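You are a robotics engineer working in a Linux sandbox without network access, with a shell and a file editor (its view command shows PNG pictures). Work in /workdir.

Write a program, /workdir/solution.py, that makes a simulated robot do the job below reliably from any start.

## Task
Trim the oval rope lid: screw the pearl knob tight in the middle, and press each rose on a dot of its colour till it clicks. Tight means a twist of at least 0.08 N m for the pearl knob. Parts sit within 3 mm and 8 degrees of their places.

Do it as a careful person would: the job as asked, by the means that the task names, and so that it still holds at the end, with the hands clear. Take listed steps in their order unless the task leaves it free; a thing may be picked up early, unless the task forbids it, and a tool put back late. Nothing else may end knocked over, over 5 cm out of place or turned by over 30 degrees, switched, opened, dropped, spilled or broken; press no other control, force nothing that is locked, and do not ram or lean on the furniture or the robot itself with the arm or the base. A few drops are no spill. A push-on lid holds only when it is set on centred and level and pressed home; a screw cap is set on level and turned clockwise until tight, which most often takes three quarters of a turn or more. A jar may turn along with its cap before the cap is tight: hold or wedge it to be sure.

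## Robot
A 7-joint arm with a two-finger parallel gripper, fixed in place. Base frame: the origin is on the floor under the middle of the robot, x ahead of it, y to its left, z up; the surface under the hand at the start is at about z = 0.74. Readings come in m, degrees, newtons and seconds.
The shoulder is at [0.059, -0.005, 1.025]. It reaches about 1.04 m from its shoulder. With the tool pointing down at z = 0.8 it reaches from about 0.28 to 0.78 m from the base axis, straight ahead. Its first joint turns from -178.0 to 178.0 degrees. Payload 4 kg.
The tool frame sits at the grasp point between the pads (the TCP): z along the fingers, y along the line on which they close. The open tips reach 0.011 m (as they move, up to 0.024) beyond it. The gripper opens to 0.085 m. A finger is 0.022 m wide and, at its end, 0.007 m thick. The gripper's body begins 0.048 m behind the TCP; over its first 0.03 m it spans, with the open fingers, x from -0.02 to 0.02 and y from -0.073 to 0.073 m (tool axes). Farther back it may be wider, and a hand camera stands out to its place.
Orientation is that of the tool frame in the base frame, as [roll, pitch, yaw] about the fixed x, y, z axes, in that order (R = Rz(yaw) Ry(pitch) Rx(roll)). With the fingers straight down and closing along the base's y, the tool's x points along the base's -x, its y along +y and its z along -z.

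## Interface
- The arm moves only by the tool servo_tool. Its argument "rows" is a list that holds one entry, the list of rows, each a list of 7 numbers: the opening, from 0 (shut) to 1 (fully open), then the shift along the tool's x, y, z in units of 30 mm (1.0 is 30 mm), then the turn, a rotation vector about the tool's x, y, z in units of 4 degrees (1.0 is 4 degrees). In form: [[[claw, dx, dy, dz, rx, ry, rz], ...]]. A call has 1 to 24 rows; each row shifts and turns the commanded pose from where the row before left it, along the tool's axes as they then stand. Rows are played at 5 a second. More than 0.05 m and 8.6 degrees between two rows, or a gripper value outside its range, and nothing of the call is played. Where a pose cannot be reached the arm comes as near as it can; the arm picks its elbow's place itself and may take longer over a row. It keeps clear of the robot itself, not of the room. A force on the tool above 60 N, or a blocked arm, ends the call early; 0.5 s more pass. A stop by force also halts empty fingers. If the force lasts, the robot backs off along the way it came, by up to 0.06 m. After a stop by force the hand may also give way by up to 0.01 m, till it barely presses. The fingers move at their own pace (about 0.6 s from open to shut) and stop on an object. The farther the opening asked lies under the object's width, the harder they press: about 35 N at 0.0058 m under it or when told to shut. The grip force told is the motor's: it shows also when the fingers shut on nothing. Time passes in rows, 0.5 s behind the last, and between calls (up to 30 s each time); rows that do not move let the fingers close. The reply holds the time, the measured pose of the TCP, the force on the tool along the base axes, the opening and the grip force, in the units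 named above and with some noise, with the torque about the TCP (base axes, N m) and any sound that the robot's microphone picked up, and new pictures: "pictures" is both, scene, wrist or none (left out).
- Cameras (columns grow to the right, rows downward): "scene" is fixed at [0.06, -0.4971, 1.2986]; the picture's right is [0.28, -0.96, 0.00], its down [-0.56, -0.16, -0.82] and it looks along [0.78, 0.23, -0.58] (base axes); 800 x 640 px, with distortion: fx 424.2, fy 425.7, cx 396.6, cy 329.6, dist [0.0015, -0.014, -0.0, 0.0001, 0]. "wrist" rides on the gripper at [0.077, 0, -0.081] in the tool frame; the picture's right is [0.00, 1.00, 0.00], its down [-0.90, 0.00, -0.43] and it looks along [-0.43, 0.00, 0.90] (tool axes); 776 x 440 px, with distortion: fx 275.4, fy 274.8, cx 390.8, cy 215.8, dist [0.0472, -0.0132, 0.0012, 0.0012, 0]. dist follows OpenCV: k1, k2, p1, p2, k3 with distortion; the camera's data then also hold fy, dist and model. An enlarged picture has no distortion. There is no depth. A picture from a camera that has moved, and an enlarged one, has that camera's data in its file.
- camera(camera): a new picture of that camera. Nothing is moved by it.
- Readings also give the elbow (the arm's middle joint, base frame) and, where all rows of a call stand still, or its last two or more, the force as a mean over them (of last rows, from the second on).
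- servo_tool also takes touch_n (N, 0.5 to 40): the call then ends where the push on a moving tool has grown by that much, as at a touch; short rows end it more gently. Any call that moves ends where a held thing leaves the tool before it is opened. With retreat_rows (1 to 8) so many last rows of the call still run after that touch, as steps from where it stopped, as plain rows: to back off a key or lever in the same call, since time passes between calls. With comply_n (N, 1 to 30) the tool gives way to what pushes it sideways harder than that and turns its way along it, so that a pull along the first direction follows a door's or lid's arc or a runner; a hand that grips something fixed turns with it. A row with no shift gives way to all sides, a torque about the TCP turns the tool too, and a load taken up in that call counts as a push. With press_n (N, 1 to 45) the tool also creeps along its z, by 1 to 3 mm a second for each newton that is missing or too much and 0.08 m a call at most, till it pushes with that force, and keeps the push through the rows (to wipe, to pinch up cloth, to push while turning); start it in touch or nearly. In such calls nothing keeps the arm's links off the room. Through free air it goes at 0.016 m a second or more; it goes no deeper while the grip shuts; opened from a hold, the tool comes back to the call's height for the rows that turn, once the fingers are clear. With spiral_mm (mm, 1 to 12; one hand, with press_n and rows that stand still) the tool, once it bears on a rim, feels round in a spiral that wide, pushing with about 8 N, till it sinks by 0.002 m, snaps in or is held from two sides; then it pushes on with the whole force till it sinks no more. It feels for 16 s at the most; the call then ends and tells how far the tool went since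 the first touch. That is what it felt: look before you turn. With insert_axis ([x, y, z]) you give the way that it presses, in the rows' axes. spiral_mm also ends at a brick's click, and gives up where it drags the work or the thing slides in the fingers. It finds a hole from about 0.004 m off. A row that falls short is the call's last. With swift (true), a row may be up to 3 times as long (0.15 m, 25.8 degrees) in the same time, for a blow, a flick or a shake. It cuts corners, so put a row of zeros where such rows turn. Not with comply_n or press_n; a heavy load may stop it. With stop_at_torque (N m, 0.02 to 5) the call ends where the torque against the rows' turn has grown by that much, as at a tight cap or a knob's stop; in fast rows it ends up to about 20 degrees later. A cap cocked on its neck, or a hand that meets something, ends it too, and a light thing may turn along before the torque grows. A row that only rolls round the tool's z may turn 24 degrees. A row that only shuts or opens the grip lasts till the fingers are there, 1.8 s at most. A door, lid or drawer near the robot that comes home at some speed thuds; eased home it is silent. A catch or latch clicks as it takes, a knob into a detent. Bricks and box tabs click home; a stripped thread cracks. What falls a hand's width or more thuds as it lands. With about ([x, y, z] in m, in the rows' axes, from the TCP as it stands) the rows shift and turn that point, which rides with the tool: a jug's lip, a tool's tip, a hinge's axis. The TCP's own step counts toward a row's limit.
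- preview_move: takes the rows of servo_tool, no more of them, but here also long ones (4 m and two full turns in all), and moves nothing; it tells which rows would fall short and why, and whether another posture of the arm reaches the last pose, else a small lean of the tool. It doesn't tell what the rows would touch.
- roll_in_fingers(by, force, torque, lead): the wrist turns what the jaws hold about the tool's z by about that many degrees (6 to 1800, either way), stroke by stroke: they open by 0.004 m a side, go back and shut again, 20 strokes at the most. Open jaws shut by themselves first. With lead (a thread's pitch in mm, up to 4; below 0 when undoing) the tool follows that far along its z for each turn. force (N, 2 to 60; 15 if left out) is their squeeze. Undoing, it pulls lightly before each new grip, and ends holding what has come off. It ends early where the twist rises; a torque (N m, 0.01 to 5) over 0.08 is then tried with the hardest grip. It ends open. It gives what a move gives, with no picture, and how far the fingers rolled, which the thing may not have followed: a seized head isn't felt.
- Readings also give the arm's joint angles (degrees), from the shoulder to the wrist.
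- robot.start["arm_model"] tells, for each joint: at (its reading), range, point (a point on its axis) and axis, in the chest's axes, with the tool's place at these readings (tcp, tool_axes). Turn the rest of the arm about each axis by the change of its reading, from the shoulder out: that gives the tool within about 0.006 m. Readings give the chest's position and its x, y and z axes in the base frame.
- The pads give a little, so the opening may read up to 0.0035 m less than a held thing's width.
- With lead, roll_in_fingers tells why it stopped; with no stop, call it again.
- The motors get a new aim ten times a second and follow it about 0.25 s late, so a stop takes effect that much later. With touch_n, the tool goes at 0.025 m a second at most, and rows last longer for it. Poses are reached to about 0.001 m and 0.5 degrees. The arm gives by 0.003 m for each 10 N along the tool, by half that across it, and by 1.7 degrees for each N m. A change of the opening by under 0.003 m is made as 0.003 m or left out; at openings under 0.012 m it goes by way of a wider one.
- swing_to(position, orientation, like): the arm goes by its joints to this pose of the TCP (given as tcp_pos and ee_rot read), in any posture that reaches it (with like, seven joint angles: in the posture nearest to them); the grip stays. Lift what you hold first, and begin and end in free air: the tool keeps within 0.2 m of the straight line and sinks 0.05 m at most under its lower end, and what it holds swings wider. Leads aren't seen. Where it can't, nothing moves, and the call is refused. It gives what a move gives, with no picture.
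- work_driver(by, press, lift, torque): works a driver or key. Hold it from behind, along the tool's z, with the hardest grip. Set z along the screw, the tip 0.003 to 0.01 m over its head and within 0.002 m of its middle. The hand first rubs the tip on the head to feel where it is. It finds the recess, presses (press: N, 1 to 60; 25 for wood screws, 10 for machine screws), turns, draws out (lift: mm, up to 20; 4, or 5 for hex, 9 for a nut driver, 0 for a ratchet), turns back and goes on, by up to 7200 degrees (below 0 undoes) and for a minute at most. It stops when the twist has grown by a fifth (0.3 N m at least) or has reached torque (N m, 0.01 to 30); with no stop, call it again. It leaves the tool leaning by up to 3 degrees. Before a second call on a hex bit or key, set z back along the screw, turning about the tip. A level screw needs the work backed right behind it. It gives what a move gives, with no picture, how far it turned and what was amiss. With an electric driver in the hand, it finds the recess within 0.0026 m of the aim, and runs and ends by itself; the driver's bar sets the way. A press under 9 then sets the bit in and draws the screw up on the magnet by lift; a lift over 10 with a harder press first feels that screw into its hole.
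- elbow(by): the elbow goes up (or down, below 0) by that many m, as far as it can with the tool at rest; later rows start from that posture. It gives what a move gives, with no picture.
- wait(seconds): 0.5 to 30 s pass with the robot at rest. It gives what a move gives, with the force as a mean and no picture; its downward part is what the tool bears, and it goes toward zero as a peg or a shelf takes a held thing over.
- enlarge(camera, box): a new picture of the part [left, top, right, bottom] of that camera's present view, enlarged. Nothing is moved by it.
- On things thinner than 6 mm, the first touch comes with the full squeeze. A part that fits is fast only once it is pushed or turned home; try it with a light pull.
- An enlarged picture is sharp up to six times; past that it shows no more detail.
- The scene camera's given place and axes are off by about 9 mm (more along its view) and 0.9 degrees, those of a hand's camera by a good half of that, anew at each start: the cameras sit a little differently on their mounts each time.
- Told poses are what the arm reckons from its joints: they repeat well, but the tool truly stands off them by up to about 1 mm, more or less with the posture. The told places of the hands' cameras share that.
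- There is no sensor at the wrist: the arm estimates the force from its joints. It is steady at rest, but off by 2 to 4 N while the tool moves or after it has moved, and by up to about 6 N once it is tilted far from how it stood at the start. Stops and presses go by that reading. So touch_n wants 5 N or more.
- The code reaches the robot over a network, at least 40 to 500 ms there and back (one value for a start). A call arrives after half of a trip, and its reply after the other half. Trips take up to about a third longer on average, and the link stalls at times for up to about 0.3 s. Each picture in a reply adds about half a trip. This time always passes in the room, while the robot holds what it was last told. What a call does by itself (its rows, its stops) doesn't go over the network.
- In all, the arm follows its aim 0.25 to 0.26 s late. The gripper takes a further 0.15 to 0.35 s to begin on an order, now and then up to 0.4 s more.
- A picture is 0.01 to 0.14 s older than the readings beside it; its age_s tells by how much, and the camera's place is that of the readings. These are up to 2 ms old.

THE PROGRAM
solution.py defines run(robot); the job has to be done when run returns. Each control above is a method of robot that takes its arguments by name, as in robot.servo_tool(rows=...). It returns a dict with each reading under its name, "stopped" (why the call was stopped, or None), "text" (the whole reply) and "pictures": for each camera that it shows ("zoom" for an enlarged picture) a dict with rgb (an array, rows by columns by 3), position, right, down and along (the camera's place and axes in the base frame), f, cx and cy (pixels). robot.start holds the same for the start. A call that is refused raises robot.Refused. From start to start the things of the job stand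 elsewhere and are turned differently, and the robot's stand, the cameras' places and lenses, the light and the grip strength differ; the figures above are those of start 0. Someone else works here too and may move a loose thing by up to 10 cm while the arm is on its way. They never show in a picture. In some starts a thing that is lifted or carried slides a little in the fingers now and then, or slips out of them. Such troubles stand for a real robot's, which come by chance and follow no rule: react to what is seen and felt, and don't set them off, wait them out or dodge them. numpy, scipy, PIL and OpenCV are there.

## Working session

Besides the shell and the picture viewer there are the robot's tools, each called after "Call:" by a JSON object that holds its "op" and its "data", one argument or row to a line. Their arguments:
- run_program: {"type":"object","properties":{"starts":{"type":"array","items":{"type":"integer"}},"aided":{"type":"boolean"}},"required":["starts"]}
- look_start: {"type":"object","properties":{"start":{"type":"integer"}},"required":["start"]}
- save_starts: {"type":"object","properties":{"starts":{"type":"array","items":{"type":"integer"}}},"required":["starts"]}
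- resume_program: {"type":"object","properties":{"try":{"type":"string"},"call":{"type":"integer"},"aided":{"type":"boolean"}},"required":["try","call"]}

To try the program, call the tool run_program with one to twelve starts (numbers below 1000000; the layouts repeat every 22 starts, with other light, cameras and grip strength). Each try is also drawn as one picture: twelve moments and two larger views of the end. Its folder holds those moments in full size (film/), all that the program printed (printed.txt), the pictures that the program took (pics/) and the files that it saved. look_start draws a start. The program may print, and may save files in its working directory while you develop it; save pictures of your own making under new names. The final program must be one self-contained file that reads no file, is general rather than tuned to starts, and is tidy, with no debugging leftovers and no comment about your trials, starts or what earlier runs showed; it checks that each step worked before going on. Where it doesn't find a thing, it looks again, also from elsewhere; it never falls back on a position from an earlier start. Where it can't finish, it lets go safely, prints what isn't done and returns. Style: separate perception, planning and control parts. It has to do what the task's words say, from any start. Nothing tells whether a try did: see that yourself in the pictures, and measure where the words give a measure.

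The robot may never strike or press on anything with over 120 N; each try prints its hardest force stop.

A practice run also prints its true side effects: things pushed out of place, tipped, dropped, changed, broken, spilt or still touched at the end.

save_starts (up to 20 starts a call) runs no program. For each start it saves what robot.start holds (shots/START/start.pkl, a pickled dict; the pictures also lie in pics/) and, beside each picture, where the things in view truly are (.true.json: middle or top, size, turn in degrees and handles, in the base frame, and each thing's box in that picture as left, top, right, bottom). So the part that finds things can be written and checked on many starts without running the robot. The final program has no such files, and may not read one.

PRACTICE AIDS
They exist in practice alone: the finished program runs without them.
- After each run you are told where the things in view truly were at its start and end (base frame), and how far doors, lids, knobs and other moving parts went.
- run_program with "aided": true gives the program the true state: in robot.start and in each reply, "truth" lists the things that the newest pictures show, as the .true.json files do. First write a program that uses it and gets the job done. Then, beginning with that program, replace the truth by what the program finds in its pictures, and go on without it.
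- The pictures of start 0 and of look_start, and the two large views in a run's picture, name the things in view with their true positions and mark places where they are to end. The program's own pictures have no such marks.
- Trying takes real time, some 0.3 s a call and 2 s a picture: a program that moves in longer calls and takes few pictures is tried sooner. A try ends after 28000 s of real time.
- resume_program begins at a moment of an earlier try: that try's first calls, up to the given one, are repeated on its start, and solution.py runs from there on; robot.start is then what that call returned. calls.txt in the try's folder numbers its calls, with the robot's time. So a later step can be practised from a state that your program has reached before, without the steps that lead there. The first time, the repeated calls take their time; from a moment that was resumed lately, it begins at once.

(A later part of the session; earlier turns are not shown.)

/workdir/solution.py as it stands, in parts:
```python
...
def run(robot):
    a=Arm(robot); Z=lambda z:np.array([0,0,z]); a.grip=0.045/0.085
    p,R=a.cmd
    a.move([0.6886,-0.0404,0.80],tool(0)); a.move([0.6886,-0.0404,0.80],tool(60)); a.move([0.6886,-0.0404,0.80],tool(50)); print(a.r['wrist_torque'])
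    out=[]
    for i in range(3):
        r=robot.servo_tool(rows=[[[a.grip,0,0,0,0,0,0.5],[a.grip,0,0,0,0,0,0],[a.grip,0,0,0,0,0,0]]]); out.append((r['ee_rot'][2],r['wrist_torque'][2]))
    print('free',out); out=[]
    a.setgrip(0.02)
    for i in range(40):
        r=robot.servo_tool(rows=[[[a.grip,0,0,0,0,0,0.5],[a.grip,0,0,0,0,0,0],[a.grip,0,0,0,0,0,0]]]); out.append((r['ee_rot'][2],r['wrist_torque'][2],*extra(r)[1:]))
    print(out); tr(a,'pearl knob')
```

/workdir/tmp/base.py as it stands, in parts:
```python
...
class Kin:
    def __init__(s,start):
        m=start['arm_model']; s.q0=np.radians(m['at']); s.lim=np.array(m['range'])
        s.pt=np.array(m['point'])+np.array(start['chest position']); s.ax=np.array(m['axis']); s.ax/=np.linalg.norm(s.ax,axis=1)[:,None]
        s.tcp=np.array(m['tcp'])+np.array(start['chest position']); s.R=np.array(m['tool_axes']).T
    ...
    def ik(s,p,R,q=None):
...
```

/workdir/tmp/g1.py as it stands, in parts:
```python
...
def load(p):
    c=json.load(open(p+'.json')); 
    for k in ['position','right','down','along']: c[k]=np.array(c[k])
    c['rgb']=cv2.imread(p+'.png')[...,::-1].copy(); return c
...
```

```bash
cd /workdir; df -h . | tail -1; mkdir -p src; cat > src/a_head.py <<'E'
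"""Trim the oval rope lid: screw on the pearl knob, then press the roses on the dots of their colours.

Parts of this file: the model of the job, perception, planning, control, and the job itself.
Lengths are in metres, angles in degrees, places in the robot's base frame.
"""
from dataclasses import dataclass, replace

import cv2
import numpy as np
from scipy import ndimage
from scipy.optimize import least_squares, minimize
from scipy.spatial.transform import Rotation

# ======================================================================================
# Model of the job
# ======================================================================================

UP = np.array([0.0, 0.0, 1.0])
ROSE_COLOURS = ("red", "pink", "yellow")  # in the order of the leaflet

TABLE_HEIGHT = 0.74  # nominal; the true heights follow from the measured lid
BOARD_THICKNESS = 0.015
BOARD_HALF = np.array([0.16, 0.44])
LID_THICKNESS = 0.0163
JIG_HALF = np.array([0.128, 0.089])
PEG_HEIGHT = 0.009
THREAD_PITCH_MM = 1.0
THREAD_LENGTH = 0.006


@dataclass(frozen=True)
class Shape:
    """A part that is round about its axis: a foot with the socket, and a head to grip."""
    height: float
    head_radius: float
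    head_level: float  # of the head's middle above the sole
    foot_radius: float
    foot_height: float


ROSE = Shape(height=0.027, head_radius=0.016, head_level=0.019, foot_radius=0.013, foot_height=0.011)
KNOB = Shape(height=0.037, head_radius=0.015, head_level=0.022, foot_radius=0.014, foot_height=0.012)


@dataclass(frozen=True, eq=False)
class Part:
    kind: str  # "knob" or a rose's colour
    head: np.ndarray  # middle of the head
    axis: np.ndarray  # from the sole to the head

    @property
    def shape(self):
        return KNOB if self.kind == "knob" else ROSE

    @property
    def name(self):
        return "pearl knob" if self.kind == "knob" else f"{self.kind} rose"

    @property
    def sole(self):
        return self.head - self.shape.head_level * self.axis

    @property
    def middle(self):
        return self.sole + self.shape.height / 2 * self.axis

    @property
    def stance(self):
        return "upright" if self.axis[2] > 0.75 else "inverted" if self.axis[2] < -0.75 else "lying"

    @property
    def heading(self):
        return bearing(self.axis)


@dataclass(frozen=True, eq=False)
class Lid:
    centre: np.ndarray  # on its top
    yaw: float
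    dots: tuple  # (kind of part, offset along and across the lid)

    def place(self, index):
        return self.centre + turn_z(self.yaw) @ np.append(self.dots[index][1], 0.0)

    def kind(self, index):
        return self.dots[index][0]


@dataclass(frozen=True, eq=False)
class Pose:
    """A tool pose with a level closing line. The fingers lean from straight down toward yaw,
    which is also the side of the hand camera."""
    pos: np.ndarray
    yaw: float = 0.0
    lean: float = 0.0

    @property
    def axes(self):
        return turn_z(self.yaw) @ turn_y(-self.lean) @ np.diag([1.0, -1.0, -1.0])

    def shifted(self, offset):
        return replace(self, pos=self.pos + offset)

    def raised(self, height):
        return self.shifted(height * UP)

    def to_tool(self, part):
        return Part(part.kind, (part.head - self.pos) @ self.axes, part.axis @ self.axes)

    def to_base(self, part):
        return Part(part.kind, self.pos + self.axes @ part.head, self.axes @ part.axis)


class Setback(Exception):
    """A step did not work out; the job looks again and retries."""


def turn_z(angle):
    c, s = np.cos(np.radians(angle)), np.sin(np.radians(angle))
    return np.array([[c, -s, 0.0], [s, c, 0.0], [0.0, 0.0, 1.0]])


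def turn_y(angle):
    c, s = np.cos(np.radians(angle)), np.sin(np.radians(angle))
    return np.array([[c, 0.0, s], [0.0, 1.0, 0.0], [-s, 0.0, c]])


def bearing(vector):
    return float(np.degrees(np.arctan2(vector[1], vector[0])))


def wrap(angle):
    return (angle + 180.0) % 360.0 - 180.0


def angle_between(a, b):
    return float(np.degrees(np.arctan2(np.linalg.norm(np.cross(a, b)), np.dot(a, b))))


def level_distance(a, b):
    return float(np.hypot(a[0] - b[0], a[1] - b[1]))


def box_distance(points, centre, yaw, half):
    """Level distance of points from a rectangle, below zero inside it."""
    beyond = np.abs((points[..., :2] - centre[:2]) @ turn_z(yaw)[:2, :2]) - half
    return np.linalg.norm(np.maximum(beyond, 0.0), axis=-1) + np.minimum(beyond.max(axis=-1), 0.0)


class Scene:
    """What is known of the work place."""

    def __init__(self, lid, board_centre, board_yaw):
        self.lid = lid
        self.board_centre = board_centre
        self.board_yaw = board_yaw
        self.loose = []
        self.fitted = {}  # by the index of the dot

    def board_distance(self, points):
        return box_distance(points, self.board_centre, self.board_yaw, BOARD_HALF)

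    def jig_distance(self, points):
        return box_distance(points, self.lid.centre, self.lid.yaw, JIG_HALF)

    def ground(self, points):
        """Height of the lid, the board or the table under points."""
        top = self.lid.centre[2]
        below = np.where(self.board_distance(points) < 0, top - LID_THICKNESS, top - LID_THICKNESS - BOARD_THICKNESS)
        return np.where(self.jig_distance(points) < 0, top, below)

    def resting(self, kind, place, axis):
        """The part at rest with its head over place."""
        part = Part(kind, np.zeros(3), axis)
        shape = part.shape
        level = {"upright": shape.head_level, "lying": shape.head_radius,
                 "inverted": shape.height - shape.head_level}[part.stance]
        return replace(part, head=np.array([place[0], place[1], float(self.ground(np.asarray(place))) + level]))

    def seated(self, index):
        """The part as it is to end on a dot."""
        return self.resting(self.lid.kind(index), self.lid.place(index), UP)

    def swap(self, old, new):
        self.loose = [part for part in self.loose if part is not old] + ([new] if new else [])


E
cat > src/c_plan.py <<'E'
# ======================================================================================
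# Planning
# ======================================================================================

TIP_REACH = 0.0235  # of the finger tips beyond the TCP, with a part between them
FINGER_HALF_WIDTH = 0.011
FINGER_PLAY = 0.016  # the open fingers stand this much wider than the part
HOVER = 0.04
LEAN_RANGE = (-34.0, 64.0)  # beyond it the camera or the palm meets the board
FITTING_LEAN = {"knob": 0.0, "rose": 12.0}


@dataclass(frozen=True, eq=False)
class Grasp:
    pose: Pose
    width: float  # of the part between the pads

    @property
    def opening(self):
        return self.width + FINGER_PLAY


@dataclass(frozen=True, eq=False)
class Handling:
    """A grasp and, unless the part goes straight to the lid, where to set it down."""
    grasp: Grasp
    set_down: Pose = None


class Reach:
    """The arm as upper arm, forearm and hand, with the elbow up."""
    LEAST_BEND = 20.0

    def __init__(self, start):
        model = start["arm_model"]
        points = np.array(model["point"])
        self.shoulder = points[1] + start["chest position"]
        self.upper = np.linalg.norm(points[3] - points[1])
        self.fore = np.linalg.norm(points[5] - points[3])
        self.hand = np.linalg.norm(np.array(model["tcp"]) - points[5])
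        self.span = np.sqrt(self.upper ** 2 + self.fore ** 2
                            + 2 * self.upper * self.fore * np.cos(np.radians(self.LEAST_BEND)))

    def wrist(self, pose):
        return pose.pos - self.hand * pose.axes[:, 2] - self.shoulder

    def azimuth(self, place):
        return bearing(place[:2] - self.shoulder[:2])

    def joints(self, pose):
        """The seven joint angles, or None if the pose is too far."""
        wrist = self.wrist(pose)
        far = np.linalg.norm(wrist)
        if far > self.span + 1e-6:
            return None
        bend = np.arccos((far ** 2 - self.upper ** 2 - self.fore ** 2) / (2 * self.upper * self.fore))
        rise = np.arcsin(wrist[2] / far) + np.arctan2(self.fore * np.sin(bend), self.upper + self.fore * np.cos(bend))
        shoulder, elbow = 90.0 - np.degrees(rise), np.degrees(bend)
        hand = (turn_z(bearing(wrist)) @ turn_y(shoulder + elbow)).T @ pose.axes @ turn_z(180.0)
        return np.array([bearing(wrist), shoulder, 0.0, elbow, -bearing(hand[:, 2]),
                         np.degrees(np.arccos(np.clip(hand[2, 2], -1, 1))), bearing([-hand[2, 0], -hand[2, 1]]) * -1])

    def strain(self, pose):
        """Zero for an easy pose, growing toward joint limits and singular postures; None if out of reach."""
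        joints = self.joints(pose)
        if joints is None:
            return None
        _, _, _, elbow, twist, flex, roll = np.abs(joints)
        if twist > 110 or roll > 150 or not 14 < flex < 111:
            return None
        return (max(0.0, 35 - elbow) + max(0.0, 30 - flex) + max(0.0, flex - 100) + max(0.0, roll - 110) / 2) / 15

    def pulled_in(self, pose):
        """The pose, moved toward the robot as far as needed to reach it."""
        wrist = self.wrist(pose)
        out = np.hypot(wrist[0], wrist[1])
        excess = max(0.0, out - np.sqrt(self.span ** 2 - wrist[2] ** 2))
        return pose.shifted(-excess / out * np.array([wrist[0], wrist[1], 0.0]))


def hand_points(opening):
    """Points on the outside of the gripper, the camera and the wrist, in the tool frame."""
    def block(xs, ys, zs):
        return np.array([(x, side * y, z) for x in xs for y in ys for z in zs for side in (-1, 1)])

    gap = opening / 2
    ring = np.radians(np.arange(0, 360, 30))
    return np.vstack([
        block((-0.011, 0, 0.011), (gap, gap + 0.0075), (TIP_REACH, 0.012, 0.003)),
        block((-0.0135, 0, 0.0135), (gap, gap + 0.016), (0.0, -0.013)),
        block((-0.02, 0, 0.02), (gap - 0.005, gap + 0.012, gap + 0.028), (-0.02, -0.034)),
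        block((-0.02, 0.02), (0.0, 0.02, 0.04, 0.06, 0.073), (-0.048, -0.063, -0.078)),
        block((0.058, 0.08, 0.1), (0.0, 0.022), (-0.07, -0.11)),
        block((0.06, 0.09), (0.0, 0.025, 0.048), (-0.15, -0.18)),
        [(0.046 * np.cos(a), 0.046 * np.sin(a), z) for a in ring for z in (-0.085, -0.11, -0.135, -0.16, -0.22, -0.3)]])


def outline_rings(part, count=12):
    """Rings round the sole, the top of the foot, the middle of the head and the top."""
    shape = part.shape
    side = np.cross(part.axis, UP if abs(part.axis[2]) < 0.9 else [1.0, 0.0, 0.0])
    side /= np.linalg.norm(side)
    angles = np.linspace(0, 2 * np.pi, count, endpoint=False)[:, None]
    ring = np.cos(angles) * side + np.sin(angles) * np.cross(part.axis, side)
    levels = [(0.0, shape.foot_radius), (shape.foot_height, shape.foot_radius),
              (shape.head_level, shape.head_radius), (shape.height, shape.head_radius)]
    return np.vstack([part.sole + level * part.axis + radius * ring for level, radius in levels])


class Planner:
    """Chooses grasps, places to set parts down, and ways between poses."""

    def __init__(self, reach, scene):
        self.reach = reach
        self.scene = scene

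    # ---- clearance

    def clearance(self, points, ignore=None):
        """Least distance of points from the lid, the leaflet, the room's sides and the other parts."""
        scene = self.scene
        height = points[:, 2]

        def from_prism(level_gap, top):
            return np.hypot(np.maximum(level_gap, 0), np.maximum(height - top, 0)).min()

        def from_post(place, radius, top):
            return from_prism(np.linalg.norm(points[:, :2] - place[:2], axis=1) - radius, top)

        lid_top = scene.lid.centre[2]
        ahead, aside = ((points[:, :2] - scene.board_centre[:2]) @ turn_z(scene.board_yaw)[:2, :2]).T
        leaflet = BOARD_HALF[0] + 0.02 + 0.4 * (height - lid_top + LID_THICKNESS + BOARD_THICKNESS)
        gaps = [(leaflet - ahead).min(), BOARD_HALF[1] + 0.25 - np.abs(aside).max()]
        if ignore is None or scene.jig_distance(ignore.head) > 0:
            gaps.append(from_prism(scene.jig_distance(points), lid_top))
        if ignore is not None and scene.board_distance(ignore.head) > 0:
            gaps.append(from_prism(scene.board_distance(points), lid_top - LID_THICKNESS))
        gaps += [from_post(scene.lid.place(i), 0.003, lid_top + PEG_HEIGHT) for i in range(len(scene.lid.dots))]
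        for part in scene.loose + list(scene.fitted.values()):
            if part is not ignore:
                shape = part.shape
                if part.stance == "lying":
                    gaps += [from_post(part.head, shape.head_radius + 0.002, part.head[2] + shape.head_radius),
                             from_post(part.sole + 0.006 * part.axis, 0.016, part.head[2] + shape.head_radius)]
                else:
                    gaps.append(from_post(part.head, shape.head_radius, part.middle[2] + shape.height / 2))
        return min(gaps)

    def cost(self, pose, opening, part, hover=HOVER):
        """How awkward it is to stand at a part and to rise from there; None if it can't be done."""
        strains = [self.reach.strain(pose), self.reach.strain(pose.raised(hover))]
        if None in strains:
            return None
        room = self.clearance(pose.pos + hand_points(opening) @ pose.axes.T, ignore=part)
        if room < 0.002:
            return None
        return max(strains) + 4 * max(0.0, 1 - room / 0.012) ** 2

    # ---- grasps

    def grasp_pose(self, part, yaw, lean):
        """The head lies between the pads as deep as the ground under the finger tips allows."""
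        pose = Pose(part.head, yaw, lean)
        cos, sin = np.cos(np.radians(lean)), abs(np.sin(np.radians(lean)))
        lacking = (TIP_REACH * cos + FINGER_HALF_WIDTH * sin + 0.003
                   - (part.head[2] - float(self.scene.ground(part.head))))
        back = float(np.clip(lacking / cos, 0.002, 0.013))
        return pose.shifted(-back * pose.axes[:, 2]).raised(max(0.0, lacking - back * cos))

    def grasp_at(self, part, yaw, lean):
        lengthwise = part.stance == "lying" and abs(np.sin(np.radians(yaw - part.heading))) > 0.7
        pose = self.grasp_pose(part, yaw, lean)
        if lengthwise:
            return Grasp(pose.shifted((part.middle - part.head) * [1, 1, 0]), part.shape.height + 0.006)
        return Grasp(pose, 2 * part.shape.head_radius)

    def ranked_grasps(self, part, options):
        """The feasible ones of options (yaw, lean, penalty), best first."""
        azimuth = self.reach.azimuth(part.head)
        found = []
        for yaw, lean, penalty in options:
            grasp = self.grasp_at(part, azimuth + wrap(yaw - azimuth), lean)
            cost = self.cost(grasp.pose, grasp.opening, part)
            if cost is not None:
                found.append((cost + penalty + abs(wrap(yaw - azimuth)) / 120, grasp))
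        return [grasp for _, grasp in sorted(found, key=lambda item: item[0])]

    def fitting_grasps(self, part):
        """Grasps with which an upright part can go onto the lid."""
        lean = FITTING_LEAN["knob" if part.kind == "knob" else "rose"]
        return self.ranked_grasps(part, [(yaw, lean, 0.0) for yaw in range(-180, 180, 10)])

    def turning_grasps(self, part):
        """Grasps from which a quarter turn about the closing line brings a part nearer to upright."""
        low, high = LEAN_RANGE
        leans = [(high - 4, 0.0), (high, 0.3), (high - 8, 0.3), (low + 4, 0.5), (low, 0.8), (low + 8, 0.8)]
        if part.stance == "lying":
            return self.ranked_grasps(part, [(part.heading + 180, lean, penalty) for lean, penalty in leans])
        return self.ranked_grasps(part, [(yaw, lean, penalty) for yaw in range(-180, 180, 15) for lean, penalty in leans])

    def moving_grasps(self, part):
        """Any grasps that can carry a part as it is."""
        if part.stance == "lying":
            yaws = [(part.heading + side + skew, abs(skew) / 10 + (0.7 if side % 180 else 0.0))
                    for side in (0, 90, 180, 270) for skew in (0, -8, 8, -16, 16)]
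        else:
            yaws = [(yaw, 0.0) for yaw in range(-180, 180, 10)]
        return self.ranked_grasps(part, [(yaw, lean, penalty + abs(lean) / 40)
                                         for yaw, penalty in yaws for lean in range(-20, 61, 10)])

    def onward_grasps(self, part):
        return self.fitting_grasps(part) if part.stance == "upright" else self.turning_grasps(part)

    # ---- handling

    def handling(self, part):
        """The next thing to do with a part so that it gets onto the lid."""
        if part.stance == "upright":
            for grasp in self.fitting_grasps(part):
                return Handling(grasp)
            options = []
        else:
            options = [(grasp, self.turned_lean(part, grasp.pose)) for grasp in self.turning_grasps(part)[:4]]
        options += [(grasp, grasp.pose.lean) for grasp in self.moving_grasps(part)[:8]]
        for grasp, lean in options:
            set_down = self.set_down_pose(part, grasp, lean)
            if set_down:
                return Handling(grasp, set_down)
        raise Setback(f"no way to take the {part.name} where it is")

    @staticmethod
    def turned_lean(part, pose):
        if part.stance == "lying":
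            return pose.lean - angle_between(part.axis, UP) if pose.lean > 0 else pose.lean + 90
        return pose.lean - np.copysign(90, pose.lean)

    def free_spots(self, part):
        """Open places on the board, with a cost that grows with the way there."""
        scene = self.scene
        grid = np.array([(x, y, 0.0) for x in np.arange(-0.11, 0.081, 0.02) for y in np.arange(-0.38, 0.381, 0.02)])
        spots = scene.board_centre + grid @ turn_z(scene.board_yaw).T
        room = scene.jig_distance(spots) + 0.01
        for other in scene.loose:
            if other is not part:
                room = np.minimum(room, np.linalg.norm(spots[:, :2] - other.head[:2], axis=1) - 0.016)
        cost = (np.linalg.norm(spots[:, :2] - part.head[:2], axis=1) / 0.15 + np.maximum(0, 0.075 - room) / 0.02
                + np.maximum(0, scene.board_distance(spots) + 0.08) / 0.04)
        return [(cost[i], spots[i]) for i in np.argsort(cost) if room[i] > 0.04]

    def set_down_pose(self, part, grasp, lean):
        """Where to set a part down, the tool leaning as given, so that the next step is easy."""
        held = grasp.pose.to_tool(part)
        best_cost, best = np.inf, None
        for spot_cost, spot in self.free_spots(part):
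            if spot_cost >= best_cost:
                break
            azimuth = self.reach.azimuth(spot)
            for yaw in azimuth + np.arange(-135, 136, 15):
                total = spot_cost + abs(yaw - grasp.pose.yaw) / 120
                if total >= best_cost:
                    continue
                carried = Pose(np.zeros(3), yaw, lean).to_base(held)
                landed = self.scene.resting(part.kind, spot, carried.axis)
                pose = Pose(landed.head - carried.head, yaw, lean)
                cost = self.cost(pose, grasp.opening, part)
                if cost is None or total + cost >= best_cost:
                    continue
                onward = self.onward_cost(landed, part)
                if onward is not None and total + cost + onward < best_cost:
                    best_cost, best = total + cost + onward, pose
        return best

    def onward_cost(self, landed, part):
        """Cost of the following grasp, allowing for a landing that is a little off."""
        azimuth = self.reach.azimuth(landed.head)
        farther = replace(landed, head=landed.head + turn_z(azimuth) @ [0.015, 0.0, 0.0])
        if landed.stance == "lying":
            yaw = azimuth + wrap(landed.heading + 180 - azimuth)
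            needed = [(yaw + skew, LEAN_RANGE[1] - 4) for skew in (-12, 12)]
        else:
            needed = [(azimuth, 0.0)]
        grasps = [self.grasp_at(farther, yaw, lean) for yaw, lean in needed]
        costs = [self.cost(grasp.pose, grasp.opening, part) for grasp in grasps]
        return None if None in costs else max(costs)

    def fitting_pose(self, held, index, lean, near_yaw):
        """The pose in which a held part sits on its dot."""
        seated = self.scene.seated(index)
        opening = 2 * held.shape.head_radius + FINGER_PLAY
        found = []
        for yaw in self.reach.azimuth(seated.head) + np.arange(-60, 61, 10):
            pose = self.aligned(held, index, yaw, lean)
            cost = self.cost(pose, opening, seated, hover=0.025)
            if cost is not None:
                found.append((cost + abs(yaw - self.reach.azimuth(seated.head)) / 60 + abs(yaw - near_yaw) / 300, pose))
        if not found:
            raise Setback(f"no way to bring the {held.name} onto its dot")
        return min(found, key=lambda item: item[0])[1]

    def aligned(self, held, index, yaw, lean):
        carried = Pose(np.zeros(3), yaw, lean).to_base(held)
        return Pose(self.scene.lid.place(index) - carried.sole, yaw, lean)

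    # ---- ways

    def glide(self, start, goal):
        """Closely spaced poses from start to goal, kept within reach."""
        count = int(np.ceil(max(np.linalg.norm(goal.pos - start.pos) / 0.025,
                                np.hypot(goal.yaw - start.yaw, goal.lean - start.lean) / 7.0, 1)))
        return [self.reach.pulled_in(Pose(start.pos + t * (goal.pos - start.pos), start.yaw + t * (goal.yaw - start.yaw),
                                          start.lean + t * (goal.lean - start.lean)))
                for t in np.linspace(0, 1, count + 1)[1:]]

    def route(self, start, goal, opening, held=None):
        """Up as far as the things in between need, across, and down to goal."""
        body = hand_points(opening)
        if held:
            body = np.vstack([body, outline_rings(held)])
        margin = 0.008 if held else 0.02
        for lift in np.arange(0.0, 0.121, 0.005):
            level = min(start.pos[2], goal.pos[2]) + lift
            first, last = (pose.raised(max(0.0, level - pose.pos[2])) for pose in (start, goal))
            across = self.glide(first, last)
            if all(self.clearance(pose.pos + body @ pose.axes.T) >= margin for pose in [first] + across):
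                break
        way = (self.glide(start, first) if level > start.pos[2] else []) + across
        return way + (self.glide(last, goal) if level > goal.pos[2] else [])


E
cat > tmp/t_ik.py <<'E'
import sys,pickle; sys.path.insert(0,'/workdir/tmp')
exec(open('src/a_head.py').read()+open('src/c_plan.py').read())
import base
d=pickle.load(open('shots/0/start.pkl','rb')); k=base.Kin(d); r=Reach(d)
for p in [Pose(np.array([.6,.2,.9]),0,0),Pose(np.array([.6,-.2,.8]),60,50),Pose(np.array([.6,-.2,.8]),-120,-30),Pose(np.array([.62,.1,.8]),100,20)]:
    print(r.joints(p).round(1),k.ik(p.pos,p.axes).round(1))
E
python3 tmp/t_ik.py
```

```text
/dev/vda        252G  1.5G   80G   2% /
[20.8 43.3  0.  69.4 -0.  67.3 20.8] [ 20.2  43.    0.   70.1  -0.   66.9 -20.2]
[ -43.4   60.9    0.    76.2  -52.7   69.5 -135. ] [-44.   61.2   0.   75.4 -52.2  70.1 134.9]
[-35.3  52.8   0.   79.3 -36.5  56.9  61.8] [-36.   53.1   0.   78.7 -36.2  57.4 -61.6]
[ 1.000e-01  5.200e+01  0.000e+00  7.600e+01 -2.340e+01  5.790e+01
 -1.135e+02] [ -0.5  51.9   0.   76.2 -23.4  58.  114.1]
```

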